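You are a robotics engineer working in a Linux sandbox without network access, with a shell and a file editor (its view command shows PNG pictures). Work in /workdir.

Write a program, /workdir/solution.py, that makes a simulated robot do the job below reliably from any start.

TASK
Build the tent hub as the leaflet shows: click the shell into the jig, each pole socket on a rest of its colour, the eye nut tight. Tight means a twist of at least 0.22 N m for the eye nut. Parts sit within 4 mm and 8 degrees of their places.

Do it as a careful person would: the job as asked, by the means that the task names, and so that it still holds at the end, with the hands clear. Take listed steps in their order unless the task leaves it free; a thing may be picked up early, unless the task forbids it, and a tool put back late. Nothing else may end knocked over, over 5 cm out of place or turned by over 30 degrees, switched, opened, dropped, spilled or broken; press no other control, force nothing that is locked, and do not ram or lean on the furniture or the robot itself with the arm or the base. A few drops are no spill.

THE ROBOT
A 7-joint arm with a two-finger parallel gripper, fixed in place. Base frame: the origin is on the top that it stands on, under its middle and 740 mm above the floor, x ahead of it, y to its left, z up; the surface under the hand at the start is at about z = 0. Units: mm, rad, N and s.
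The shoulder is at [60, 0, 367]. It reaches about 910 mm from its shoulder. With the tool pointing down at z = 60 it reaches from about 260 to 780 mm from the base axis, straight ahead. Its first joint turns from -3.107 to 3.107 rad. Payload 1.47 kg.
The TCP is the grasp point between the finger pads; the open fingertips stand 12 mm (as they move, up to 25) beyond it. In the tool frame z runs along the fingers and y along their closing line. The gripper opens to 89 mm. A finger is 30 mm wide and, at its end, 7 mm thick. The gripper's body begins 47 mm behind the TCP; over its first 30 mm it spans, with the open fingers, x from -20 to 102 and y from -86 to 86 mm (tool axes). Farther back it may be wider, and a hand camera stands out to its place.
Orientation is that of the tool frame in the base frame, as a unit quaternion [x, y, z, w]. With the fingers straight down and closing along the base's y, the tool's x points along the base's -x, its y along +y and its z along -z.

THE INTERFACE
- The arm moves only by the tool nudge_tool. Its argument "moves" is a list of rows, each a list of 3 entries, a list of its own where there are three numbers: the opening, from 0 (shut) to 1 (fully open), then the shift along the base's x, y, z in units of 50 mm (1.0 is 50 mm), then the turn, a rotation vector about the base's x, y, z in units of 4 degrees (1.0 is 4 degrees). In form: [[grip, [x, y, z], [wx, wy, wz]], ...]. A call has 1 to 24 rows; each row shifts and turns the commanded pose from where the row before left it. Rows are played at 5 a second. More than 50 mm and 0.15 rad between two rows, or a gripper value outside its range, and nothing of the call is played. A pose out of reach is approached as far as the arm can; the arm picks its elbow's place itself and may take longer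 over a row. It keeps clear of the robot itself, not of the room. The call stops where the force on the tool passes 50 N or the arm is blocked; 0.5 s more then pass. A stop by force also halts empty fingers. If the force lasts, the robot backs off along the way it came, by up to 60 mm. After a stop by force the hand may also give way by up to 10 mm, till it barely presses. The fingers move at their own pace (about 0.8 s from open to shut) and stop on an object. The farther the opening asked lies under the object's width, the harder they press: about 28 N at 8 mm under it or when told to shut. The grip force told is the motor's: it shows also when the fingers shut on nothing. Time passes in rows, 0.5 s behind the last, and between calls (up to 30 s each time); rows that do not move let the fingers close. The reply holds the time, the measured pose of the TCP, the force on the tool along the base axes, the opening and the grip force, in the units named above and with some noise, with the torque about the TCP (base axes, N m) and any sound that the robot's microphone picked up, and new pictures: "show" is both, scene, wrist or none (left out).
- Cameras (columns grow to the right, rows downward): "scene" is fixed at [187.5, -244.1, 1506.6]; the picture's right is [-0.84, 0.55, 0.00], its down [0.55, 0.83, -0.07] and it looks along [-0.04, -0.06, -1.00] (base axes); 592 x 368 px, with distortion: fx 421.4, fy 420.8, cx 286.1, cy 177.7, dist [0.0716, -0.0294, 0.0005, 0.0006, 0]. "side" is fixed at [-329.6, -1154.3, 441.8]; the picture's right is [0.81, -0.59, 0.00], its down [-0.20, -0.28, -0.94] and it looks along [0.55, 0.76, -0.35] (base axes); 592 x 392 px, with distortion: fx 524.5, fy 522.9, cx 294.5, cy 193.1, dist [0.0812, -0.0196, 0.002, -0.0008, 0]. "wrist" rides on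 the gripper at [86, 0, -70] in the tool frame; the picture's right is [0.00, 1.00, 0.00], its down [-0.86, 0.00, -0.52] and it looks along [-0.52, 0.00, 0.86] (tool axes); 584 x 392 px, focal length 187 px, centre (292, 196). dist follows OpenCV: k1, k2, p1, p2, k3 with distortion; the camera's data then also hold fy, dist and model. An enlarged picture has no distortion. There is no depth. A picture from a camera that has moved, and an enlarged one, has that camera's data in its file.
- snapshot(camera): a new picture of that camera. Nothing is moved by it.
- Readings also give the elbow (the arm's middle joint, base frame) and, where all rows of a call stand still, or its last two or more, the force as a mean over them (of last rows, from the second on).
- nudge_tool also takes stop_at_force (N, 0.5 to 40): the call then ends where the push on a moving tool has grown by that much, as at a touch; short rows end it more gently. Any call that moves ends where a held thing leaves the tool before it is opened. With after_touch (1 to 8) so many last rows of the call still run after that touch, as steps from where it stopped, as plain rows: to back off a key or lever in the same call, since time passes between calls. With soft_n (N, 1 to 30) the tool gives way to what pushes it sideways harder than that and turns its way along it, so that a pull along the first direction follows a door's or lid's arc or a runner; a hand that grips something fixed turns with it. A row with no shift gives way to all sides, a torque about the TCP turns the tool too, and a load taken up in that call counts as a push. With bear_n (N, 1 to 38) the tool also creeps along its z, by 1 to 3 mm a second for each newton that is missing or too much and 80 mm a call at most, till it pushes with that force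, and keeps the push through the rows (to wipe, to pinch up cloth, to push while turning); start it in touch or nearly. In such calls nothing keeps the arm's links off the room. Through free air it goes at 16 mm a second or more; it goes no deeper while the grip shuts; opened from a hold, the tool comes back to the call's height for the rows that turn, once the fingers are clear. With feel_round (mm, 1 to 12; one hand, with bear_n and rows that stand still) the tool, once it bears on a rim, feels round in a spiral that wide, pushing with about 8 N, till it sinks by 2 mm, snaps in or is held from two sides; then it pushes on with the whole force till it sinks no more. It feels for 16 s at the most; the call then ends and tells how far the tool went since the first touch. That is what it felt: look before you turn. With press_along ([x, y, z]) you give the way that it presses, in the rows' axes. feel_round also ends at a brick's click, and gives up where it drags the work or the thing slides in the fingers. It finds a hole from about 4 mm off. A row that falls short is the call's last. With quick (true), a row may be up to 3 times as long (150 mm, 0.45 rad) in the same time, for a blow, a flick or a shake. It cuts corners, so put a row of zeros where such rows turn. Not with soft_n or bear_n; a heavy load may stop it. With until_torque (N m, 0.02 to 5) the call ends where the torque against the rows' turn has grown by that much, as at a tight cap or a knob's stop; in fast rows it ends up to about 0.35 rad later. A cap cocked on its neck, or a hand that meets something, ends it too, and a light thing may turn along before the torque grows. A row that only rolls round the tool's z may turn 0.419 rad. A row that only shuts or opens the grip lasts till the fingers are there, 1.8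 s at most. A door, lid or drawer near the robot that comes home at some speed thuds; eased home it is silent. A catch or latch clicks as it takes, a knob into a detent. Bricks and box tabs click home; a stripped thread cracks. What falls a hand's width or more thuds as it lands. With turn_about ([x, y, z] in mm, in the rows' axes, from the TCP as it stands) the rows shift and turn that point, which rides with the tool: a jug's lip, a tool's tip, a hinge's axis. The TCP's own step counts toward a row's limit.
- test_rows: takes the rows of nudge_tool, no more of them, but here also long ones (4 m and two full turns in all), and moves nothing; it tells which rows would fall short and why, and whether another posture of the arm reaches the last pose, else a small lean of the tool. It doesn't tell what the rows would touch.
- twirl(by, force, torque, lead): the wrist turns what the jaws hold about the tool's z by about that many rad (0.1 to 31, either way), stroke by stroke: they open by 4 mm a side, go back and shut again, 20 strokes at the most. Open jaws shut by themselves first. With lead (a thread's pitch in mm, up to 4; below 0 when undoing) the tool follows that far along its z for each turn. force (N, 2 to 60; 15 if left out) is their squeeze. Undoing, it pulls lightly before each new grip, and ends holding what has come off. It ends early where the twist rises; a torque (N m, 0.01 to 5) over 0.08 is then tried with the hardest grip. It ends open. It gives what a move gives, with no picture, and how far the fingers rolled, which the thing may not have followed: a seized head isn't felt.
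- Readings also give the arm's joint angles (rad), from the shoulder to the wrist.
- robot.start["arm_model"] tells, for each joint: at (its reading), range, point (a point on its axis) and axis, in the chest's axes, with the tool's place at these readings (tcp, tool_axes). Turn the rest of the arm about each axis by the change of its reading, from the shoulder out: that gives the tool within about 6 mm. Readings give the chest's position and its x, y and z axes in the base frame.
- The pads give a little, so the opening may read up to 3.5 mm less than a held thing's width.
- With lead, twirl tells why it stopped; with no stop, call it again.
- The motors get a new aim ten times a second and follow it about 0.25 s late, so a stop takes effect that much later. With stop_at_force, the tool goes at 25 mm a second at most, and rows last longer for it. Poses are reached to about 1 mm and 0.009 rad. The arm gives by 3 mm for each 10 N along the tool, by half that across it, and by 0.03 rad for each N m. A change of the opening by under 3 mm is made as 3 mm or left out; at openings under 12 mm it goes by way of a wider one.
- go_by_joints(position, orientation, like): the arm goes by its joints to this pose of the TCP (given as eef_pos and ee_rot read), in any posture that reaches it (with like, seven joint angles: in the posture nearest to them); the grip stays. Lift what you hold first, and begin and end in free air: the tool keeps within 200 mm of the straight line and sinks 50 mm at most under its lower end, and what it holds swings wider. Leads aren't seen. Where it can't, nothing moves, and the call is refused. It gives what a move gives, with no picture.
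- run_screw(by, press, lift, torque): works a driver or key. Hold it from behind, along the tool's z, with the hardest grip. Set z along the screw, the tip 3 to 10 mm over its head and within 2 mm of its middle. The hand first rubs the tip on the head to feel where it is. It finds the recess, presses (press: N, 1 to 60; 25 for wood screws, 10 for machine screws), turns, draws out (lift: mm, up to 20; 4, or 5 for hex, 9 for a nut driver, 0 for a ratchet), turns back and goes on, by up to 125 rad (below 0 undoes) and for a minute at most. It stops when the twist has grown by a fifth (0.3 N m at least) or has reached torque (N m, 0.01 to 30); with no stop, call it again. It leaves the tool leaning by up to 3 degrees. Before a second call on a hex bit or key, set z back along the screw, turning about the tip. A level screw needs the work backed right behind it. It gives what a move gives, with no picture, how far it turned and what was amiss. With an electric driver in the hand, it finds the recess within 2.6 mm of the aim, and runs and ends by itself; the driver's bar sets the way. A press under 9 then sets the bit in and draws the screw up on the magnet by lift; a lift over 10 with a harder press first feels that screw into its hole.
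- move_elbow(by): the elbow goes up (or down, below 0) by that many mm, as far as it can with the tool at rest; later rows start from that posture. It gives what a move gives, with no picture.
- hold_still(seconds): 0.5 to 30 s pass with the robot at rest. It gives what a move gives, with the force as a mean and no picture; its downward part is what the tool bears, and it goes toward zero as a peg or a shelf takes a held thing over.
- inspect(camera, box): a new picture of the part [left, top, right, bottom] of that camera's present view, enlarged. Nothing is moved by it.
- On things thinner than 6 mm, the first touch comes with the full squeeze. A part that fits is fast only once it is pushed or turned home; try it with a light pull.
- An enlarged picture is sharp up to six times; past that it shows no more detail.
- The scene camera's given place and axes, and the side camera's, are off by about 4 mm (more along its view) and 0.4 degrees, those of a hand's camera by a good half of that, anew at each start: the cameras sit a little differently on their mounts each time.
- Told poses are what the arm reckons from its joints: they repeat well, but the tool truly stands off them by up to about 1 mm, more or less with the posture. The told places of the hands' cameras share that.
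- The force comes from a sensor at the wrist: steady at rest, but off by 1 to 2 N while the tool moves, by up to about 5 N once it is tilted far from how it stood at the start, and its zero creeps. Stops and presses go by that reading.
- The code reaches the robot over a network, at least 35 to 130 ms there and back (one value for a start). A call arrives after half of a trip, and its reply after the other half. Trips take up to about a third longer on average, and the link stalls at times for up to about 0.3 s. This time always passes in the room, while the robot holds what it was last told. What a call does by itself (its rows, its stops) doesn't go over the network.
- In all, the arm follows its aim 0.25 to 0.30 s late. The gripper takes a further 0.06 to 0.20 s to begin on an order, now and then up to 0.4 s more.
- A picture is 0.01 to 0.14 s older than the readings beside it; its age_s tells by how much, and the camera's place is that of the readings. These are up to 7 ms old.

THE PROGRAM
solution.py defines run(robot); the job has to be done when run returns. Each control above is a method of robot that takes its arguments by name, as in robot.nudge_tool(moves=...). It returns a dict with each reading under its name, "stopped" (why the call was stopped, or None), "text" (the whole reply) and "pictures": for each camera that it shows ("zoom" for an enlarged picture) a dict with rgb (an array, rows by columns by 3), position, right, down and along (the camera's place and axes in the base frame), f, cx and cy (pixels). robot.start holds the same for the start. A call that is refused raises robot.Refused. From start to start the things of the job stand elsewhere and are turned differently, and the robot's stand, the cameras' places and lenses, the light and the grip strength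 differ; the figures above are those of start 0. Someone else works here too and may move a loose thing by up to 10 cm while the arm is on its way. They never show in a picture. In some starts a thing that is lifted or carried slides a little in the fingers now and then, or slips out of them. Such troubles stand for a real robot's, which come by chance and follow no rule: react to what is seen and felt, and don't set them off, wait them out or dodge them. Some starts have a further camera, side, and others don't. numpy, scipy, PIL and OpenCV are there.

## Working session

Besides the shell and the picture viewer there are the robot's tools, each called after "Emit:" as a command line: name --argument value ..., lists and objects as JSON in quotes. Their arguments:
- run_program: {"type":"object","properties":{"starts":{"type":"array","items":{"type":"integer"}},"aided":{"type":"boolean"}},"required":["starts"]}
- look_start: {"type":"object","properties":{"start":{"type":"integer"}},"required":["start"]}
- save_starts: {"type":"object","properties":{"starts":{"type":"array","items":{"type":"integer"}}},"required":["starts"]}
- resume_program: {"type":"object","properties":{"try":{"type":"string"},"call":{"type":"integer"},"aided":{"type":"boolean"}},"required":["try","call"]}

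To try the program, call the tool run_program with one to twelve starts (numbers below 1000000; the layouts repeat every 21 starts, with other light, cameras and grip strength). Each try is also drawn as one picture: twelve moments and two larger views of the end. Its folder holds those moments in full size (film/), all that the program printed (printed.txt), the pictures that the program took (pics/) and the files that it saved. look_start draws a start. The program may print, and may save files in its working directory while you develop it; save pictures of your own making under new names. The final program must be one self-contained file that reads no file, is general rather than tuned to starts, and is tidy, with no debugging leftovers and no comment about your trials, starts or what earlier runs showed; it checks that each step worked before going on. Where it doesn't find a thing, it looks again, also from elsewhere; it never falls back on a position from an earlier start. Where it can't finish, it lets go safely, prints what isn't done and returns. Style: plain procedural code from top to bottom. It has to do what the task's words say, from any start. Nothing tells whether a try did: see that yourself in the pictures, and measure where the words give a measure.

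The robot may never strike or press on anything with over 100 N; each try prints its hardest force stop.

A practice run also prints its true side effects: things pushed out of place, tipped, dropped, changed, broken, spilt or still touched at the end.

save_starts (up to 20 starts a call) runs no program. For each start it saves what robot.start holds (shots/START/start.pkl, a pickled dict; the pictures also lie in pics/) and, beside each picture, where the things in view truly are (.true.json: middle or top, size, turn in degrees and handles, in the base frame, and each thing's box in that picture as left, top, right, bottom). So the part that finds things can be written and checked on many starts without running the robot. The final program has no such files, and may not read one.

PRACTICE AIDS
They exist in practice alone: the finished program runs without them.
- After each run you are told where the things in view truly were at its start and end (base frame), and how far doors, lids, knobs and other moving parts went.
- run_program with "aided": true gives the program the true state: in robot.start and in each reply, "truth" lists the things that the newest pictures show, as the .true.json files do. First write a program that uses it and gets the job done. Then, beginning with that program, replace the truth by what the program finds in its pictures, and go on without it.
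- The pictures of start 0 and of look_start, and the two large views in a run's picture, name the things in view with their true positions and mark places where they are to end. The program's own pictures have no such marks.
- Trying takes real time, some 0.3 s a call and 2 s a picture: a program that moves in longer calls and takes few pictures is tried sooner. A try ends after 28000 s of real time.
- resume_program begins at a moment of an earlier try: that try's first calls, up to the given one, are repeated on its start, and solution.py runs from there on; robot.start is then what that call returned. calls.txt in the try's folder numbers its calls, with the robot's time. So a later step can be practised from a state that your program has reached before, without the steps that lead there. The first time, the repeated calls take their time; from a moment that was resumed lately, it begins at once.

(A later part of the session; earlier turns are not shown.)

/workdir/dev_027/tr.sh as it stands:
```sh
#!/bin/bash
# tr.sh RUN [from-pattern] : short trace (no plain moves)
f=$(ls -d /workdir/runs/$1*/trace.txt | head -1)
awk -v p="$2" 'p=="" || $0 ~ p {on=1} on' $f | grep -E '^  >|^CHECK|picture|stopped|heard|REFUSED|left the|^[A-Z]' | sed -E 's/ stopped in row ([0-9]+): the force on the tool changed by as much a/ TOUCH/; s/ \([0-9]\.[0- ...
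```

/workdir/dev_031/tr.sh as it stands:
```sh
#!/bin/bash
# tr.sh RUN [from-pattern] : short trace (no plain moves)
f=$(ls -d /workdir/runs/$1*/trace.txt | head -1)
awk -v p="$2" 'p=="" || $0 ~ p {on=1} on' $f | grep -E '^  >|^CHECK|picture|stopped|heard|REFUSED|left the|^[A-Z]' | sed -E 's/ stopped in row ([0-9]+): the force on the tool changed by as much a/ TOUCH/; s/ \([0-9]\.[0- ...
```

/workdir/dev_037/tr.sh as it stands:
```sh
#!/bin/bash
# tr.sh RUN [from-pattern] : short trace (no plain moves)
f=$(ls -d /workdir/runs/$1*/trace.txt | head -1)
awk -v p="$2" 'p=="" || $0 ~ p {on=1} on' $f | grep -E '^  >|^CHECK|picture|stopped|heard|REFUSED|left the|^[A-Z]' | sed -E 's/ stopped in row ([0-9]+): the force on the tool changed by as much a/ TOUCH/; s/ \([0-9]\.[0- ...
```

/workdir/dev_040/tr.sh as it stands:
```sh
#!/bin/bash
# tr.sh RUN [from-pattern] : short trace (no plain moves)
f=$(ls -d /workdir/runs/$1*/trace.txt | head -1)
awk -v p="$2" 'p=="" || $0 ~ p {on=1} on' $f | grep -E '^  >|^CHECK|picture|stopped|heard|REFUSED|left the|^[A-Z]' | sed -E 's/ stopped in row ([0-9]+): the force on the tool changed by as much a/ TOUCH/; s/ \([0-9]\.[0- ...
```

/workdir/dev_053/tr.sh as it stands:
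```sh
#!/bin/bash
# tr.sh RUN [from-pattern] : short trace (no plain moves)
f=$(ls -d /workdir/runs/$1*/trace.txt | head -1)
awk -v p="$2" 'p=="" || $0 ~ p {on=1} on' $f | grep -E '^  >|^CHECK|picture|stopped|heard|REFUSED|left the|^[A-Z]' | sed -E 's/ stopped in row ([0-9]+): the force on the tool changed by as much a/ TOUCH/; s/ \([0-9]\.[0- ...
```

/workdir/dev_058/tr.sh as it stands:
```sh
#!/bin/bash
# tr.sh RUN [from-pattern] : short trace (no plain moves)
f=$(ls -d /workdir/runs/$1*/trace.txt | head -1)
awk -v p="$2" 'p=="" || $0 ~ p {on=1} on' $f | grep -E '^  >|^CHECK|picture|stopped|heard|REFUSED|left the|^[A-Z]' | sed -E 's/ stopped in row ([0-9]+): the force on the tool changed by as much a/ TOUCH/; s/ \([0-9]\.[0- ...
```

```bash
cd /workdir; W=170 dev/tr.sh 061_start138 | sed -n '90,300p'
```

```text
  > plan_pick blue socket seat cost 3.7 [ 299.1 -102.5   27.2] tilt 0.0 yaw -89.2 op 29.8
  > plan_pick blue socket seat cost 6.3 [235.7 -23.5  39.6] tilt 28.0 yaw -81.5 op 29.8
CHECKPOINT handle blue socket call 203
  > plan_pick blue socket seat cost 3.7 [ 299.1 -102.5   27.2] tilt 0.0 yaw -89.2 op 29.8
[p40]   > refit blue socket q 0.54 [ 302.3 -110.     8.9] tilt 90.0 yaw 91.0 moved [ 3.2 -2.6  0. ]
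  > refit blue socket q 0.63 [237.  -13.8  17. ] tilt 89.9 yaw -81.6 moved [ 2.8 -0.4 -0. ]
  > plan_pick blue socket seat cost 2.5 [ 302.2 -105.    27.2] tilt 0.0 yaw -89.0 op 29.8
211 nudge 9 {'stop_at_force': 4} t366 [ 304.1 -106.1   29.2] F [-0.2, 0.1, 0.9] T 0.01 w 30.1 0.1  TOUCH 
  > pick blue socket seat True
[p41]   > examine_held blue socket True [ 4.5  0.  20.4] change [-0.3  0.  -0.6] turn [0.  0.6 0.9] q [0.35 0.63 0.52 0.55]
221 nudge 13 {'stop_at_force': 4} t379 [472.8 -42.3  60.9] F [-0.1, -0.3, 1.0] T 0.01 w 18.0 18.4  TOUCH 
  > set_down left 14.2 part [470.3 -46.5  40.2] tilt 88.4 yaw 74.3 target [470.6 -46.   26. ] tilt 88.5 yaw 74.4
[p42]   > examine_held blue socket True [ 4.5  0.  20.4] change [-0. -0. -0.] turn [-0.  0. -0.] q [0.42 0.63 0.53 0.45]
230 nudge 13 {'stop_at_force': 4} t390 [473.1 -41.8  60.8] F [-0.2, -0.2, 1.1] T 0.01 w 18.0 18.4  TOUCH 
  > set_down left 14.1 part [470.6 -46.   40.1] tilt 88.5 yaw 74.3 target [470.6 -46.   26. ] tilt 88.5 yaw 74.4
[p43]   > examine_held blue socket True [ 4.5  0.  20.4] change [-0. -0. -0.] turn [-0.   0.1 -0. ] q [0.42 0.63 0.52 0.45]
239 nudge 13 {'stop_at_force': 4} t401 [473.2 -42.2  60.8] F [0.1, -0.2, 1.0] T 0.01 w 18.0 18.5  TOUCH 
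  > set_down left 14.1 part [470.7 -46.3  40.1] tilt 88.7 yaw 74.3 target [470.6 -46.   26. ] tilt 88.5 yaw 74.4
[p44]   > examine_held blue socket True [ 4.4  0.  20.4] change [-0.  0. -0.] turn [-0.   0.1 -0.1] q [0.4  0.56 0.44 0.35]
248 nudge 7 {'stop_at_force': 4} t414 [209.6 325.6  29.9] F [0.3, -0.2, 0.6] T 0.02 w 18.0 17.9  TOUCH 
  > set_down left 0.1 part [211.5 323.4   9.1] tilt 90.0 yaw 140.0 target [211.1 322.6   9. ] tilt 90.0 yaw 140.0
  > plan_pick blue socket seat cost 1.1 [207.7 326.7  27.4] tilt 0.0 yaw -40.0 op 29.8
  > plan_pick blue socket seat cost 6.3 [238.9 -26.1  39.6] tilt 35.0 yaw -81.6 op 29.8
CHECKPOINT handle blue socket call 250
  > plan_pick blue socket seat cost 1.1 [207.7 326.7  27.4] tilt 0.0 yaw -40.0 op 29.8
[p45]   > refit blue socket q 0.51 [211.5 322.2   9.1] tilt 90.0 yaw 140.3 moved [-0.  -1.2  0. ]
  > plan_pick blue socket seat cost 1.1 [207.6 325.4  27.4] tilt 0.0 yaw -39.7 op 29.8
  > pick blue socket seat True
262 go_by   t436 [421.7 153.9  84.6] F [3.6, -10.9, 0.8] T 0.0 w 13.1 0.0 [ 0.46  0.3  -0.04  2.52 -0.05  0.33  1.84] the held thing left the tool; the commanded pose is 
[p46] [p47] [p48]   > locate blue socket mark 0.03 [411.9 218.6   9.4] tilt 89.0 yaw 115.5
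  > plan_pick blue socket seat cost 6.3 [238.9 -26.1  39.6] tilt 35.0 yaw -81.6 op 29.8
  > plan_pick blue socket seat cost 2.6 [409.8 223.1  27.8] tilt 0.0 yaw 115.5 op 29.8
CHECKPOINT handle blue socket call 273
  > plan_pick blue socket seat cost 2.6 [409.8 223.1  27.8] tilt 0.0 yaw 115.5 op 29.8
[p49]   > refit blue socket q 0.48 [411.1 219.2   9.4] tilt 89.0 yaw 115.4 moved [-0.8  0.6  0. ]
  > plan_pick blue socket seat cost 1.1 [409.  223.7  27.8] tilt 0.0 yaw 115.4 op 29.8
  > pick blue socket seat True
[p50]   > examine_held blue socket True [-4.8 -0.1 18.5] change [ 0.1 -0.   0. ] turn [ 0.  -0.1  0.1] q [0.35 0.61 0.4  0.44]
288 nudge 13 {'stop_at_force': 4} t487 [473.2 -40.9  57.7] F [-0.4, -0.3, 1.3] T 0.0 w 18.0 18.2  TOUCH 
  > set_down left 13.0 part [470.8 -46.   39. ] tilt 88.4 yaw 74.4 target [470.6 -46.   26. ] tilt 88.5 yaw 74.4
[p51]   > examine_held blue socket True [-4.7 -0.1 18.5] change [ 0.1 -0.1  0. ] turn [ 0.  -0.1  0.1] q [0.34 0.6  0.39 0.37]
299 nudge 13 {'stop_at_force': 4} t499 [473.  -41.4  58.1] F [0.2, -0.3, 0.9] T 0.01 w 18.0 18.2  TOUCH 
  > set_down left 13.4 part [470.5 -46.4  39.4] tilt 88.4 yaw 74.3 target [470.6 -46.   26. ] tilt 88.5 yaw 74.4
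[p52]   > examine_held blue socket True [-4.7 -0.1 18.5] change [ 0. -0.  0.] turn [ 0.  -0.1  0.1] q [0.35 0.61 0.4  0.44]
308 nudge 13 {'stop_at_force': 4} t511 [473.2 -41.2  58. ] F [-0.2, -0.2, 1.5] T 0.01 w 18.0 18.2  TOUCH 
  > set_down left 13.3 part [470.7 -46.1  39.3] tilt 88.4 yaw 74.2 target [470.6 -46.   26. ] tilt 88.5 yaw 74.4
[p53]   > examine_held blue socket True [-4.7 -0.1 18.5] change [-0.  0. -0.] turn [ 0.  -0.1  0.1] q [0.37 0.67 0.51 0.48]
317 nudge 7 {'stop_at_force': 4} t524 [208.9 325.9  28.4] F [0.1, -0.7, 0.9] T 0.03 w 18.0 17.8  TOUCH 
  > set_down left 0.6 part [211.3 323.1   9.6] tilt 89.8 yaw 140.1 target [211.1 322.6   9. ] tilt 90.0 yaw 140.0
  > plan_pick blue socket seat cost 6.3 [238.9 -26.1  39.6] tilt 35.0 yaw -81.6 op 29.8
  > plan_pick blue socket seat cost 1.1 [207.5 326.3  27.9] tilt 0.0 yaw 140.1 op 29.8
CHECKPOINT handle blue socket call 319
  > plan_pick blue socket seat cost 1.1 [207.5 326.3  27.9] tilt 0.0 yaw 140.1 op 29.8
[p54]   > refit blue socket q 0.51 [211.4 322.8   9.6] tilt 89.8 yaw 140.1 moved [ 0.1 -0.3 -0. ]
  > plan_pick blue socket seat cost 1.1 [207.6 326.   27.8] tilt 0.0 yaw 140.1 op 29.8
  > pick blue socket seat True
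[p55]   > examine_held blue socket True [-4.9 -0.1 18.7] change [-0.1 -0.1 -0. ] turn [-0.   0.1  0.1] q [0.34 0.6  0.36 0.52]
332 nudge 13 {'stop_at_force': 4} t549 [473.2 -41.1  58.9] F [-0.4, -0.5, 1.1] T 0.0 w 18.0 18.2  TOUCH 
  > set_down left 13.9 part [470.8 -45.9  39.9] tilt 88.4 yaw 74.3 target [470.6 -46.   26. ] tilt 88.5 yaw 74.4
[p56]   > examine_held blue socket True [-4.9 -0.1 18.7] change [-0. -0. -0.] turn [-0.   0.1  0.2] q [0.35 0.61 0.39 0.52]
341 nudge 13 {'stop_at_force': 4} t560 [472.7 -41.2  58.5] F [-0.3, -0.4, 1.1] T 0.01 w 18.0 18.0  TOUCH 
  > set_down left 13.5 part [470.3 -46.   39.5] tilt 88.5 yaw 74.2 target [470.6 -46.   26. ] tilt 88.5 yaw 74.4
[p57]   > examine_held blue socket True [-4.9 -0.1 18.7] change [-0. -0. -0.] turn [-0.   0.   0.1] q [0.35 0.6  0.39 0.45]
353 nudge 13 {'stop_at_force': 4} t574 [472.9 -41.5  58.5] F [0.1, -0.2, 1.3] T 0.02 w 18.0 18.3  TOUCH 
  > set_down left 13.5 part [470.5 -46.3  39.5] tilt 88.5 yaw 74.0 target [470.6 -46.   26. ] tilt 88.5 yaw 74.4
[p58]   > examine_held blue socket True [-4.9 -0.1 18.7] change [-0.   0.1  0. ] turn [-0.   0.1  0.1] q [0.38 0.67 0.52 0.41]
365 nudge 7 {'stop_at_force': 4} t590 [209.4 324.7  28.5] F [0.2, -0.3, 0.7] T 0.03 w 18.0 17.7  TOUCH 
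  > set_down left 0.4 part [211.7 321.9   9.4] tilt 89.9 yaw 139.8 target [211.1 322.6   9. ] tilt 90.0 yaw 140.0
  > plan_pick blue socket seat cost 6.3 [238.9 -26.1  39.6] tilt 35.0 yaw -81.6 op 29.8
  > plan_pick blue socket seat cost 2.6 [210.1 323.3  30.7] tilt 14.0 yaw 139.8 op 29.8
CHECKPOINT handle blue socket call 367
  > plan_pick blue socket seat cost 2.6 [210.1 323.3  30.7] tilt 14.0 yaw 139.8 op 29.8
[p59]   > refit blue socket q 0.56 [211.6 322.1   9.4] tilt 89.9 yaw 139.9 moved [-0.1  0.1 -0. ]
  > plan_pick blue socket seat cost 2.6 [210.  323.4  30.7] tilt 14.0 yaw 139.9 op 29.8
  > pick blue socket seat True
[p60]   > examine_held blue socket True [ 3.2 -0.1 20.9] change [ 0.1 -0.1  0.1] turn [-0.  0. -0.] q [0.33 0.61 0.46 0.39]
380 nudge 13 {'stop_at_force': 4} t616 [472.3 -43.7  61.5] F [-0.1, -0.2, 1.2] T 0.0 w 18.0 18.4  TOUCH 
  > set_down left 14.2 part [470.8 -45.9  40.2] tilt 88.7 yaw 74.5 target [470.6 -46.   26. ] tilt 88.5 yaw 74.4
[p61]   > examine_held blue socket True [ 3.3 -0.1 20.9] change [ 0.1 -0.   0.1] turn [0.  0.  0.1] q [0.32 0.62 0.42 0.43]
391 nudge 13 {'stop_at_force': 4} t629 [472.3 -43.8  61.2] F [-0.1, -0.2, 0.8] T 0.0 w 18.0 18.2  TOUCH 
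  > set_down left 13.8 part [470.8 -46.   39.8] tilt 88.6 yaw 74.3 target [470.6 -46.   26. ] tilt 88.5 yaw 74.4
[p62]   > examine_held blue socket True [ 3.3 -0.1 21. ] change [ 0.1 -0.   0. ] turn [ 0.  -0.   0.1] q [0.32 0.61 0.45 0.38]
402 nudge 13 {'stop_at_force': 4} t642 [472.  -44.   61.3] F [-0.1, -0.5, 1.2] T -0.02 w 18.0 18.0  TOUCH 
  > set_down left 13.8 part [470.5 -46.1  39.8] tilt 88.5 yaw 74.1 target [470.6 -46.   26. ] tilt 88.5 yaw 74.4
[p63]   > examine_held blue socket True [ 3.3 -0.  21. ] change [0.  0.1 0. ] turn [0.1 0.  0.2] q [0.33 0.68 0.46 0.47]
413 nudge 7 {'stop_at_force': 4} t657 [211.7 323.9  31. ] F [-0.2, -0.4, 1.0] T 0.03 w 18.0 18.0  TOUCH 
  > set_down left 0.5 part [211.4 322.7   9.5] tilt 89.9 yaw 120.0 target [211.1 322.6   9. ] tilt 90.0 yaw 120.0
  > plan_pick blue socket seat cost 6.3 [238.9 -26.1  39.6] tilt 35.0 yaw -81.6 op 29.8
  > plan_pick blue socket seat cost 1.1 [208.9 327.   27.8] tilt 0.0 yaw 120.0 op 29.8
CHECKPOINT handle blue socket call 415
  > plan_pick blue socket seat cost 1.1 [208.9 327.   27.8] tilt 0.0 yaw 120.0 op 29.8
[p64]   > refit blue socket q 0.52 [212.  322.6   9.5] tilt 89.8 yaw 119.9 moved [ 0.7 -0.1 -0. ]
  > plan_pick blue socket seat cost 1.1 [209.5 326.9  27.8] tilt 0.0 yaw 119.9 op 29.8
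  > pick blue socket seat True
[p65]   > examine_held blue socket True [-5.5 -0.1 20.3] change [ 0.1 -0.1  1.5] turn [ 0.  -0.1  0.1] q [0.45 0.59 0.37 0.53]
431 nudge 13 {'stop_at_force': 4} t687 [473.4 -40.4  58.9] F [-0.4, -0.5, 0.7] T 0.0 w 18.0 18.2  TOUCH 
  > set_down left 12.4 part [470.9 -46.   38.4] tilt 88.5 yaw 74.1 target [470.6 -46.   26. ] tilt 88.5 yaw 74.4
[p66]   > examine_held blue socket True [-5.5 -0.1 20.3] change [ 0.1 -0.   0. ] turn [ 0.  -0.   0.1] q [0.32 0.6  0.38 0.41]
440 nudge 13 {'stop_at_force': 4} t698 [473.3 -40.9  59.1] F [-0.5, -0.9, 1.3] T 0.01 w 18.0 18.0  TOUCH 
  > set_down left 12.6 part [470.9 -46.4  38.6] tilt 88.4 yaw 74.4 target [470.6 -46.   26. ] tilt 88.5 yaw 74.4
[p67]   > examine_held blue socket True [-5.4 -0.1 20.3] change [ 0. -0.  0.] turn [ 0.  -0.   0.1] q [0.31 0.6  0.37 0.41]
449 nudge 13 {'stop_at_force': 4} t709 [473.2 -40.5  58.9] F [0.0, -0.3, 0.8] T 0.02 w 18.0 18.3  TOUCH 
  > set_down left 12.4 part [470.8 -46.   38.4] tilt 88.5 yaw 74.4 target [470.6 -46.   26. ] tilt 88.5 yaw 74.4
[p68]   > examine_held blue socket True [-5.5 -0.1 20.2] change [-0. -0. -0.] turn [ 0.  -0.   0.1] q [0.34 0.68 0.55 0.49]
458 nudge 7 {'stop_at_force': 4} t722 [208.5 325.8  28.6] F [0.2, -0.6, 0.6] T 0.01 w 18.0 18.0  TOUCH 
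  > set_down left -1.0 part [211.2 322.6   8. ] tilt 89.9 yaw 139.8 target [211.1 322.6   9. ] tilt 90.0 yaw 140.0
  > plan_pick blue socket seat cost 6.3 [238.9 -26.1  39.6] tilt 35.0 yaw -81.6 op 29.8
  > plan_pick blue socket seat cost 4.6 [209.6 324.   29.3] tilt 14.0 yaw -40.2 op 29.8
CHECKPOINT handle blue socket call 460
  > plan_pick blue socket seat cost 4.6 [209.6 324.   29.3] tilt 14.0 yaw -40.2 op 29.8
[p69]   > refit blue socket q 0.46 [210.9 323.4   8. ] tilt 89.9 yaw 139.9 moved [-0.3  0.8  0. ]
  > plan_pick blue socket seat cost 3.1 [209.3 324.8  29.3] tilt 14.0 yaw -40.1 op 29.8
  > pick blue socket seat True
[p70]   > examine_held blue socket True [-3.2 -0.1 21. ] change [ 0.  -0.1 -0. ] turn [-0.1 -0.   0.2] q [0.43 0.59 0.52 0.45]
475 nudge 13 {'stop_at_force': 4} t754 [472.8 -44.1  58.7] F [-0.3, -0.3, 0.8] T -0.04 w 18.0 18.2  TOUCH 
  > set_down left 11.3 part [469.7 -45.9  37.3] tilt 88.4 yaw 74.4 target [470.6 -46.   26. ] tilt 88.5 yaw 74.4
[p71]   > in_place blue socket True q 0.36 off [-2.3 -0.2  0. ] turn [ 0.2 -0.1 -0.5]
  > plan_pick blue socket seat cost 6.4 [238.9 -26.1  39.6] tilt 35.0 yaw -81.6 op 29.8
CHECKPOINT handle blue socket call 486
  > plan_pick blue socket seat cost 6.4 [238.9 -26.1  39.6] tilt 35.0 yaw -81.6 op 29.8
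[p72]   > refit blue socket q 0.56 [236.1 -15.6  17. ] tilt 89.9 yaw -81.4 moved [-1.  -1.8 -0. ]
  > refit socket rest q 0.36 [224.5  78.1  -0. ] tilt 0.1 yaw -53.9 moved [ 1.8 -2.4 -0. ]
  > plan_pick blue socket seat cost 5.0 [237.6 -25.7  39.6] tilt 28.0 yaw -81.4 op 29.8
  > pick blue socket seat True
[p73]   > examine_held blue socket True [ 2.7  0.  24.9] change [1.1 0.  0.2] turn [0.1 0.7 0.5] q [0.31 0.63 0.47 0.41]
502 nudge 13 {'stop_at_force': 4} t794 [ 510.  -168.7   50.5] F [2.8, 0.6, -1.8] T -0.08 w 18.0 18.0  stopped in row 13: the force on the tool changed by as much  
  > set_down left 1.3 part [ 501.4 -161.    27.3] tilt 88.5 yaw -45.8 target [ 500.2 -161.8   26. ] tilt 88.5 yaw -45.6
[p74]   > in_place blue socket True q 0.46 off [0.3 1.3 0. ] turn [ 0.1  0.1 -1.6]
[p75]   > in_place red socket True q 0.48 off [ 0.  -0.8  0. ] turn [-0.1  0.4 -1.9]
[p76]   > in_place red socket True q 0.49 off [ 0.2 -0.4  0. ] turn [-0.3  0.1 -2.3]
[p77]   > in_place blue socket True q 0.54 off [-1.3  2.6  0. ] turn [-0.1 -0.1 -1.7]
[p78]   > in_place blue socket True q 0.48 off [-0.9  1.2  0. ] turn [ 0.  -0.2 -0.7]
[p79]   > in_place blue socket True q 0.52 off [-1.7 -0.1  0. ] turn [ 0.4  0.4 -0.6]
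[p80]   > in_place blue socket True q 0.51 off [-1.8  0.3  0. ] turn [ 0.3 -0.1 -0.7]
  > plan_pick cover seat cost 2.6 [ 460.6 -336.1   30.4] tilt 0.0 yaw 10.0 op 50
CHECKPOINT handle cover call 513
  > plan_pick cover seat cost 2.6 [ 460.6 -336.1   30.4] tilt 0.0 yaw 10.0 op 50
[p81]   > refit cover q 0.60 [ 460.7 -339.2    0.1] tilt 0.2 yaw -0.2 moved [ 0.2 -3.   0. ]
  > plan_pick cover seat cost 1.1 [ 460.8 -339.1   30.5] tilt 0.0 yaw 9.8 op 50
  > pick cover seat False
  > plan_pick cover seat cost 2.5 [ 464.7 -338.5   33.5] tilt 14.0 yaw 9.8 op 50
CHECKPOINT handle cover call 522
  > plan_pick cover seat cost 2.5 [ 464.7 -338.5   33.5] tilt 14.0 yaw 9.8 op 50
[p82]   > refit cover q 0.07 [ 460.8 -338.3    0.1] tilt 0.2 yaw -0.2 moved [0.1 0.8 0. ]
  > pick cover seat False
[p83] [p84] [p85]   > refit eye nut q 0.29 [ 526.  -466.3   14.8] tilt 76.3 yaw 125.1 moved [-0.2 -0.4  0. ]
  > refit eye nut q 0.29 [ 526.1 -466.8   14.8] tilt 76.3 yaw 123.1 moved [-0.1 -0.9  0. ]
  > locate cover mark 0.04 [ 531.4 -317.6    0.5] tilt 0.4 yaw -136.9
  > plan_pick cover seat cost 2.6 [ 531.3 -317.6   30.9] tilt 0.0 yaw 33.1 op 50
CHECKPOINT handle cover call 534
  > plan_pick cover seat cost 2.6 [ 531.3 -317.6   30.9] tilt 0.0 yaw 33.1 op 50
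[p86]   > refit cover q 0.58 [ 531.1 -316.7    0.5] tilt 0.4 yaw -136.7 moved [-0.2  0.8  0. ]
  > refit eye nut q 0.28 [ 525.  -466.5   14.8] tilt 76.3 yaw 124.3 moved [-1.  -0.2  0. ]
  > plan_pick cover seat cost 1.1 [ 531.1 -316.8   30.9] tilt 0.0 yaw 33.3 op 50
  > pick cover seat True
[p87]   > examine_held cover True [ 0.8 -0.  30.4] change [ 0.  -0.1 -0. ] turn [ 0.  -0.1  0. ] q [0.31 0.59 0.46 0.59]
548 nudge 21 {'stop_at_force': 4} t868 [ 453.  -113.4   66.7] F [0.0, -0.4, 0.2] T 0.02 w 38.0 27.3  stopped in row 21: the force on the tool changed by as much  
  > set_down left -0.3 part [ 452.  -112.6   35.9] tilt 0.2 yaw -121.0 target [ 452.  -112.5   36.2] tilt 0.0 yaw -120.6
[p88]   > in_place cover True q 0.60 off [ 0.1 -0.1  0. ] turn [-0.2  0.2 -0. ]
[p89]   > in_place cover True q 0.61 off [ 0. -0. -0.] turn [-0.1  0.1  0. ]
  > plan_pick washer seat cost 5.3 [ 729.3 -312.3   28.1] tilt 7.0 yaw -20.0 op 41.8
CHECKPOINT handle washer call 554
  > plan_pick washer seat cost 5.3 [ 729.3 -312.3   28.1] tilt 7.0 yaw -20.0 op 41.8
[p90]   > refit washer q 0.58 [ 723.2 -309.4   -0.1] tilt 0.3 yaw 0.6 moved [-0.3  0.8 -0. ]
  > plan_pick washer seat cost 3.8 [ 729.1 -311.4   28.1] tilt 7.0 yaw -19.4 op 41.8
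  > pick washer seat True
[p91]   > examine_held washer True [-10.    0.   27.3] change [0.1 0.  0.1] turn [0. 0. 0.] q [0.26 0.69 0.67 0.64]
567 nudge 13 {'stop_at_force': 4} t900 [ 460.  -113.5   82.3] F [-0.2, -0.5, 0.2] T 0.02 w 29.5 28.2  stopped in row 13: the force on the tool changed by as much  
  > set_down left -0.1 part [ 451.9 -112.4   53.6] tilt 0.2 yaw 14.4 target [ 452.  -112.5   53.7] tilt 0.0 yaw 14.4
[p92]   > in_place washer True q 0.62 off [0.5 0.2 0. ] turn [-0.1  0.1  0. ]
[p93]   > in_place washer True q 0.64 off [ 0.4 -0.1 -0. ] turn [-0.1  0.  -0. ]
  > plan_pick eye nut stand cost 6.8 [ 503.1 -433.8   28. ] tilt 56.0 yaw -54.8 op 50.8
CHECKPOINT handle eye nut call 573
  > plan_pick eye nut stand cost 6.8 [ 503.1 -433.8   28. ] tilt 56.0 yaw -54.8 op 50.8
[p94]   > refit eye nut q 0.36 [ 528.2 -465.9   14.8] tilt 76.3 yaw 128.6 moved [ 2.2  0.4 -0. ]
  > plan_pick eye nut stand cost 5.3 [ 503.4 -434.9   28. ] tilt 56.0 yaw -51.3 op 50.8
579 nudge 11 {'stop_at_force': 4} t920 [ 504.6 -434.8   25.6] F [0.4, 0.3, 1.2] T -0.04 w 50.4 0.1  stopped in row 11: the force on the tool changed by as much  
  > pick eye nut stand True
[p95]   > examine_held eye nut True [14.1  0.1 40.7] change [ 1.  -0.   1.2] turn [-0.  0.  0.] q [0.32 0.5  0.41 0.47]
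592 nudge 17 {'stop_at_force': 4} t941 [ 467.9 -352.5   41.4] F [0.9, -0.9, 0.2] T 0.07 w 38.9 27.9  stopped in row 17: the force on the tool changed by as much  
  > set_down left 0.1 part [ 460.9 -336.4    1.3] tilt 6.0 yaw -160.0 target [ 460.5 -336.1    1.3] tilt 6.0 yaw -160.0
  > plan_pick eye nut seat cost 1.5 [ 460.9 -336.4   46.1] tilt 0.0 yaw 20.0 op 20
CHECKPOINT handle eye nut call 594
  > plan_pick eye nut seat cost 1.5 [ 460.9 -336.4   46.1] tilt 0.0 yaw 20.0 op 20
[p96]   > refit eye nut q 0.39 [ 458.8 -336.8    0. ] tilt 0.0 yaw -159.6 moved [-2.1 -0.4  0. ]
  > plan_pick eye nut seat cost 0.0 [ 458.8 -336.7   46.1] tilt 0.0 yaw 20.4 op 20
  > pick eye nut seat True
[p97]   > examine_held eye nut True [ 0.   0.  45.9] change [-0.   0.1 -0. ] turn [ 0. -0.  0.] q [0.45 0.54 0.49 0.54]
608 nudge 24 {'stop_at_force': 4} t968 [ 452.5 -112.5  115.3] F [-2.2, 1.0, 0.9] T 0.03 w 7.9 27.6  stopped in row 13: the force on the tool changed by as much  
  > set_down left 7.6 part [ 451.1 -111.9   69. ] tilt 0.2 yaw -45.7 target [ 452.  -112.5   61.4] tilt 0.0 yaw -45.6
726 nudge 11 {'until_torque': 0.1} t1252 [ 453.8 -114.4  108.5] F [0.6, -0.5, -0.4] T 0.01 w 13.1 0.0  stopped in row 11: the torque grew by the amount asked; the  
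  > tighten end [ 452.6 -115.1   62.6]
```

```bash
cd /workdir; tail -22 runs/061_start133/trace.txt | cut -c1-220; echo; tail -12 runs/061_start141/trace.txt | cut -c1-220
```

```text
415 nudge 1  t818 [ 239.8 -250.2  106.9] F [-0.2, 0.4, 0.5] T 0.02 w 8.1 27.9   mean force: [0.19, 0.04, 0.58]
416 nudge 1  t818 [ 239.8 -250.2  106.9] F [-0.3, 0.2, 0.5] T 0.14 w 8.1 27.8   
417 nudge 1  t819 [ 239.8 -250.1  106.9] F [0.3, -0.1, 0.6] T 0.11 w 8.1 27.1   
418 nudge 1  t820 [ 239.8 -250.1  106.9] F [0.3, -0.5, 0.4] T 0.13 w 8.1 28.2   
419 nudge 1  t821 [ 239.8 -250.2  106.8] F [-0.7, 0.8, 4.2] T 0.15 w 8.1 28.0   
420 nudge 1  t822 [ 239.8 -250.1  106.8] F [0.3, -0.5, 0.6] T 0.14 w 8.1 27.4   
421 nudge 1  t823 [ 239.8 -250.1  106.8] F [0.5, -1.0, 0.2] T 0.16 w 8.1 27.9   
422 nudge 1  t824 [ 239.8 -250.2  106.8] F [-0.8, 0.8, 4.1] T 0.18 w 8.1 27.5   
423 nudge 1  t825 [ 239.8 -250.1  106.8] F [0.0, -0.6, 0.0] T 0.22 w 8.1 28.2   
424 nudge 1  t826 [ 239.8 -250.1  106.8] F [0.2, -0.6, 0.2] T 0.17 w 8.1 27.9   
425 nudge 1  t826 [ 239.8 -250.1  106.8] F [-0.8, 0.5, 3.8] T 0.24 w 8.1 27.5   
426 nudge 1  t827 [ 239.8 -250.1  106.8] F [-0.1, -0.5, 0.1] T 0.26 w 8.1 28.2   
427 nudge 1  t828 [ 239.8 -250.1  106.8] F [-0.2, -0.4, 0.4] T 0.2 w 8.1 27.9   
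428 nudge 1  t829 [ 239.8 -250.1  106.8] F [-0.8, 0.5, 3.8] T 0.28 w 8.1 28.2   
429 nudge 1  t830 [ 239.8 -250.1  106.8] F [-0.1, -0.6, 0.3] T 0.31 w 8.1 28.2   
430 nudge 1  t831 [ 239.8 -250.1  106.8] F [0.1, -0.9, 0.4] T 0.3 w 8.1 27.8   
431 nudge 1  t832 [ 239.7 -250.1  106.8] F [1.1, 2.0, 4.0] T 0.41 w 8.1 28.1   
432 nudge 1  t833 [ 239.7 -250.2  106.7] F [0.4, -0.3, 0.5] T 0.02 w 52.0 0.0   mean force: [0.31, -0.36, 0.48]
  > tighten end [ 239.3 -249.7   61.8] (0.4s)
433 nudge 5  t835 [ 239.5 -250.6  164. ] F [0.2, -0.1, 0.3] T 0.02 w 52.0 0.0   
434 nudge 1  t836 [ 239.6 -250.8  164.2] F [0.4, -0.3, 0.1] T 0.03 w 88.8 0.0   mean force: [0.4, -0.26, 0.19]
435 nudge 2  t837 [ 239.5 -250.5  220. ] F [0.6, -0.6, 0.6] T 0.03 w 88.8 0.2   

426 nudge 1  t838 [ 290.3 -250.9  107.8] F [-0.2, -0.7, 0.3] T 0.22 w 8.0 27.5   
427 nudge 1  t839 [ 290.3 -250.9  107.8] F [-1.0, 0.1, 3.6] T 0.22 w 8.0 27.7   
428 nudge 1  t840 [ 290.3 -250.9  107.8] F [-0.3, -1.0, 0.2] T 0.27 w 8.0 28.1   
429 nudge 1  t841 [ 290.3 -250.9  107.8] F [0.2, -1.0, 0.3] T 0.22 w 8.0 28.2   
430 nudge 1  t842 [ 290.2 -251.   107.8] F [-0.2, 2.2, 3.8] T 0.29 w 8.0 28.2   
431 nudge 1  t842 [ 290.2 -250.9  107.8] F [0.2, -0.6, 0.2] T 0.31 w 8.0 28.0   
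432 nudge 1  t844 [ 290.2 -250.9  107.8] F [-0.9, 0.3, 3.3] T 0.38 w 8.0 28.1   
433 nudge 1  t845 [ 290.1 -251.3  107.7] F [0.1, -0.7, 0.1] T -0.02 w 52.0 0.0   mean force: [0.02, -0.41, 0.83]
  > tighten end [ 291.1 -251.4   62.2] (0.3s)
434 nudge 5  t847 [ 290.2 -251.2  165. ] F [0.2, -0.6, 0.1] T -0.01 w 52.0 0.0   
435 nudge 1  t848 [ 290.1 -251.2  165. ] F [0.1, -0.5, 0.1] T -0.01 w 88.8 0.1   mean force: [0.1, -0.5, 0.18]
436 nudge 2  t849 [ 290.  -251.2  220.7] F [0.3, -0.6, 0.4] T -0.02 w 88.8 0.1   
```

```bash
cd /workdir; sed -n '/^219 /,/^232 /p;/^473 /,/^486 /p' runs/061_start138/trace.txt | cut -c1-170; sed -n 1,60p runs/061_start138/trace.txt | grep -E '^  >' | cut -c1-200; grep -n "thud" runs/061_start138/trace.txt | cut -c1-250; cat runs/061_start138/printed.txt
```

```text
219 nudge 1  t375 [473.1 -41.2 104.9] F [0.2, -0.1, -0.1] T 0.0 w 18.0 17.8   
220 nudge 4 {'stop_at_force': 8} t377 [472.8 -41.5  70.7] F [0.0, -0.1, 0.0] T 0.02 w 18.0 18.3   
221 nudge 13 {'stop_at_force': 4} t379 [472.8 -42.3  60.9] F [-0.1, -0.3, 1.0] T 0.01 w 18.0 18.4  stopped in row 7: the force on the tool changed by as much a 
  > set_down left 14.2 part [470.3 -46.5  40.2] tilt 88.4 yaw 74.3 target [470.6 -46.   26. ] tilt 88.5 yaw 74.4 (0.0s)
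222 nudge 1  t380 [472.8 -42.1  60.8] F [-0.7, 0.2, 2.8] T -0.01 w 18.0 18.2   
223 nudge 1  t381 [472.8 -42.1  60.6] F [-1.7, 0.7, 5.4] T -0.04 w 18.0 17.9   
224 nudge 1  t382 [472.6 -42.   60.4] F [-1.9, 0.4, 7.5] T -0.04 w 18.0 18.6   
225 nudge 6  t384 [473.1 -42.  104.2] F [0.2, -0.1, -0.1] T 0.01 w 18.0 18.3   
226 go_by   t385 [473.1 -41.8 105.1] F [0.1, -0.2, -0.2] T 0.01 w 18.0 18.0 [-0.05  0.28 -0.05  2.45  0.01  0.42  1.73]  
227 picture 42 wrist zoom 2.4
  > examine_held blue socket True [ 4.5  0.  20.4] change [-0. -0. -0.] turn [-0.  0. -0.] q [0.42 0.63 0.53 0.45] (0.2s)
228 nudge 1  t386 [473.1 -41.8 105.1] F [0.0, -0.1, -0.2] T 0.0 w 18.0 18.1   
229 nudge 4 {'stop_at_force': 8} t388 [472.6 -41.7  70.6] F [0.1, -0.1, -0.1] T 0.01 w 18.0 18.1   
230 nudge 13 {'stop_at_force': 4} t390 [473.1 -41.8  60.8] F [-0.2, -0.2, 1.1] T 0.01 w 18.0 18.4  stopped in row 7: the force on the tool changed by as much a 
  > set_down left 14.1 part [470.6 -46.   40.1] tilt 88.5 yaw 74.3 target [470.6 -46.   26. ] tilt 88.5 yaw 74.4 (0.0s)
231 nudge 1  t391 [473.  -41.7  60.7] F [-0.8, 0.1, 2.8] T -0.01 w 18.0 17.7   
232 nudge 1  t392 [473.  -41.6  60.5] F [-1.8, 0.3, 5.3] T -0.04 w 18.0 18.0   
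473 nudge 1  t750 [473.7 -44.1 105.4] F [0.4, -0.8, -0.4] T -0.01 w 18.0 18.1   
474 nudge 4 {'stop_at_force': 8} t752 [473.6 -43.9  71. ] F [0.5, -0.8, -0.3] T -0.01 w 18.0 18.0   
475 nudge 13 {'stop_at_force': 4} t754 [472.8 -44.1  58.7] F [-0.3, -0.3, 0.8] T -0.04 w 18.0 18.2  stopped in row 8: the force on the tool changed by as much a 
  > set_down left 11.3 part [469.7 -45.9  37.3] tilt 88.4 yaw 74.4 target [470.6 -46.   26. ] tilt 88.5 yaw 74.4 (0.0s)
476 nudge 1  t755 [473.  -44.1  58.5] F [-2.8, -0.4, 3.9] T -0.08 w 18.0 18.4   
477 nudge 1  t756 [472.8 -43.9  58.3] F [-2.2, -0.1, 5.3] T -0.08 w 18.0 18.2   
478 nudge 1  t757 [471.4 -43.5  55.4] F [-2.1, 0.4, 0.6] T -0.08 w 18.0 18.4   
479 nudge 1  t758 [471.3 -43.3  53.9] F [-1.1, -0.9, -0.1] T -0.05 w 18.0 18.1   
480 nudge 1  t759 [471.2 -43.3  52.7] F [-0.4, -0.5, 0.1] T -0.04 w 18.0 18.0   
481 nudge 1  t760 [471.3 -43.5  51.6] F [0.1, -0.9, -0.4] T -0.02 w 18.0 18.1   
482 nudge 1  t761 [471.2 -43.2  50.4] F [0.4, -0.7, -0.4] T -0.02 w 18.0 18.3   
483 nudge 1  t761 [471.4 -43.4  49.1] F [0.5, -0.8, -0.3] T -0.01 w 18.0 18.1   
484 nudge 1  t763 [471.3 -43.5  48.5] F [0.5, -0.7, 0.1] T -0.02 w 25.9 0.1   mean force: [0.46, -0.76, 0.13]
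485 nudge 5  t764 [470.5 -43.6 106.4] F [0.5, -0.7, -0.1] T -0.02 w 25.9 0.2   
486 picture 71 wrist zoom 2.7
  > route NONE (0.9s)
  > learn_room jig [ 451.6 -112.5   -0. ] tilt 0.0 yaw 14.4 fix [ 2.8 -1.  -0.9] ['blue socket', 'blue socket', 'blue socket', 'red socket', 'red socket', 'blue socket'] (20.0s)
  > adopt blue socket [ 299.6 -109.2    8.9] tilt 90.0 yaw 91.0 | blue socket [234.2 -13.4  17. ] tilt 89.9 yaw -81.5 best left: [(-0.16, 'blue socket', array([ 284., -257.,    9.])), (-0.18, 'eye nut
  > adopt blue socket [ 283.6 -258.1    9. ] tilt 89.7 yaw -5.9 | red socket [302.4 224.    9. ] tilt 90.0 yaw 151.8 | red socket [384.5 137.    8.9] tilt 90.0 yaw -30.3 best left: [(-0.17, 'eye nut',
  > adopt  best left: [(-0.17, 'eye nut', array([222., 305.,  15.])), (-0.18, 'eye nut', array([106., -89.,  15.]))] (0.0s)
  > adopt blue socket [211.1 322.6   9. ] tilt 89.9 yaw -128.1 best left: [(-0.17, 'eye nut', array([158., 196.,  15.])), (-0.18, 'eye nut', array([106., -89.,  15.]))] (0.0s)
  > adopt  best left: [(-0.1, 'washer', array([ 453., -114.,   12.])), (-0.11, 'eye nut', array([ 445., -368.,   15.]))] (0.0s)
  > adopt  best left: [(-0.1, 'washer', array([ 453., -114.,   12.])), (-0.11, 'eye nut', array([ 445., -368.,   15.]))] (0.0s)
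  > adopt shell [ 640.1 -265.8    0. ] tilt 0.1 yaw 43.1 | cover [ 460.5 -336.1    0.1] tilt 0.2 yaw 0.0 | eye nut [ 525.  -465.8   14.8] tilt 76.3 yaw 126.8 best left: [(-0.06, 'washer', array([ 724.
  > adopt washer [ 723.5 -310.1   -0.1] tilt 0.3 yaw -0.0 best left: [(-0.38, 'buffer ring', array([323.,  19.,   8.])), (-0.42, 'buffer ring', array([308.,  41.,   8.]))] (0.0s)
  > adopt buffer ring [ 804.2 -368.8   -0.1] tilt 0.3 yaw -0.1 best left: [] (0.0s)
  > adopt  best left: [] (0.0s)
  > survey missing [] (36.9s)
  > plan_pick shell seat cost 1.8 [ 640.  -265.8   58.3] tilt 0.0 yaw 3.1 op 25.8 (0.6s)
  > plan_pick shell seat cost 1.8 [ 640.  -265.8   58.3] tilt 0.0 yaw 3.1 op 25.8 (0.6s)
  > refit shell q 0.51 [ 640.8 -266.5    0. ] tilt 0.1 yaw 42.8 moved [ 0.7 -0.7 -0. ] (0.9s)
  > refit eye nut q 0.39 [ 526.3 -465.9   14.8] tilt 76.3 yaw 125.6 moved [ 1.2 -0.1 -0. ] (0.0s)
  > plan_pick shell seat cost 0.3 [ 640.7 -266.5   58.3] tilt 0.0 yaw 2.8 op 25.8 (0.6s)
  > pick shell seat True (2.4s)
160:112 nudge 2  t212 [408.9 123.  122.5] F [-0.2, 0.3, -0.3] T 0.01 w 13.1 0.1  stopped in row 2: the held thing left the tool; the commande heard: thud
The tent hub is built and the eye nut is tight.
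```

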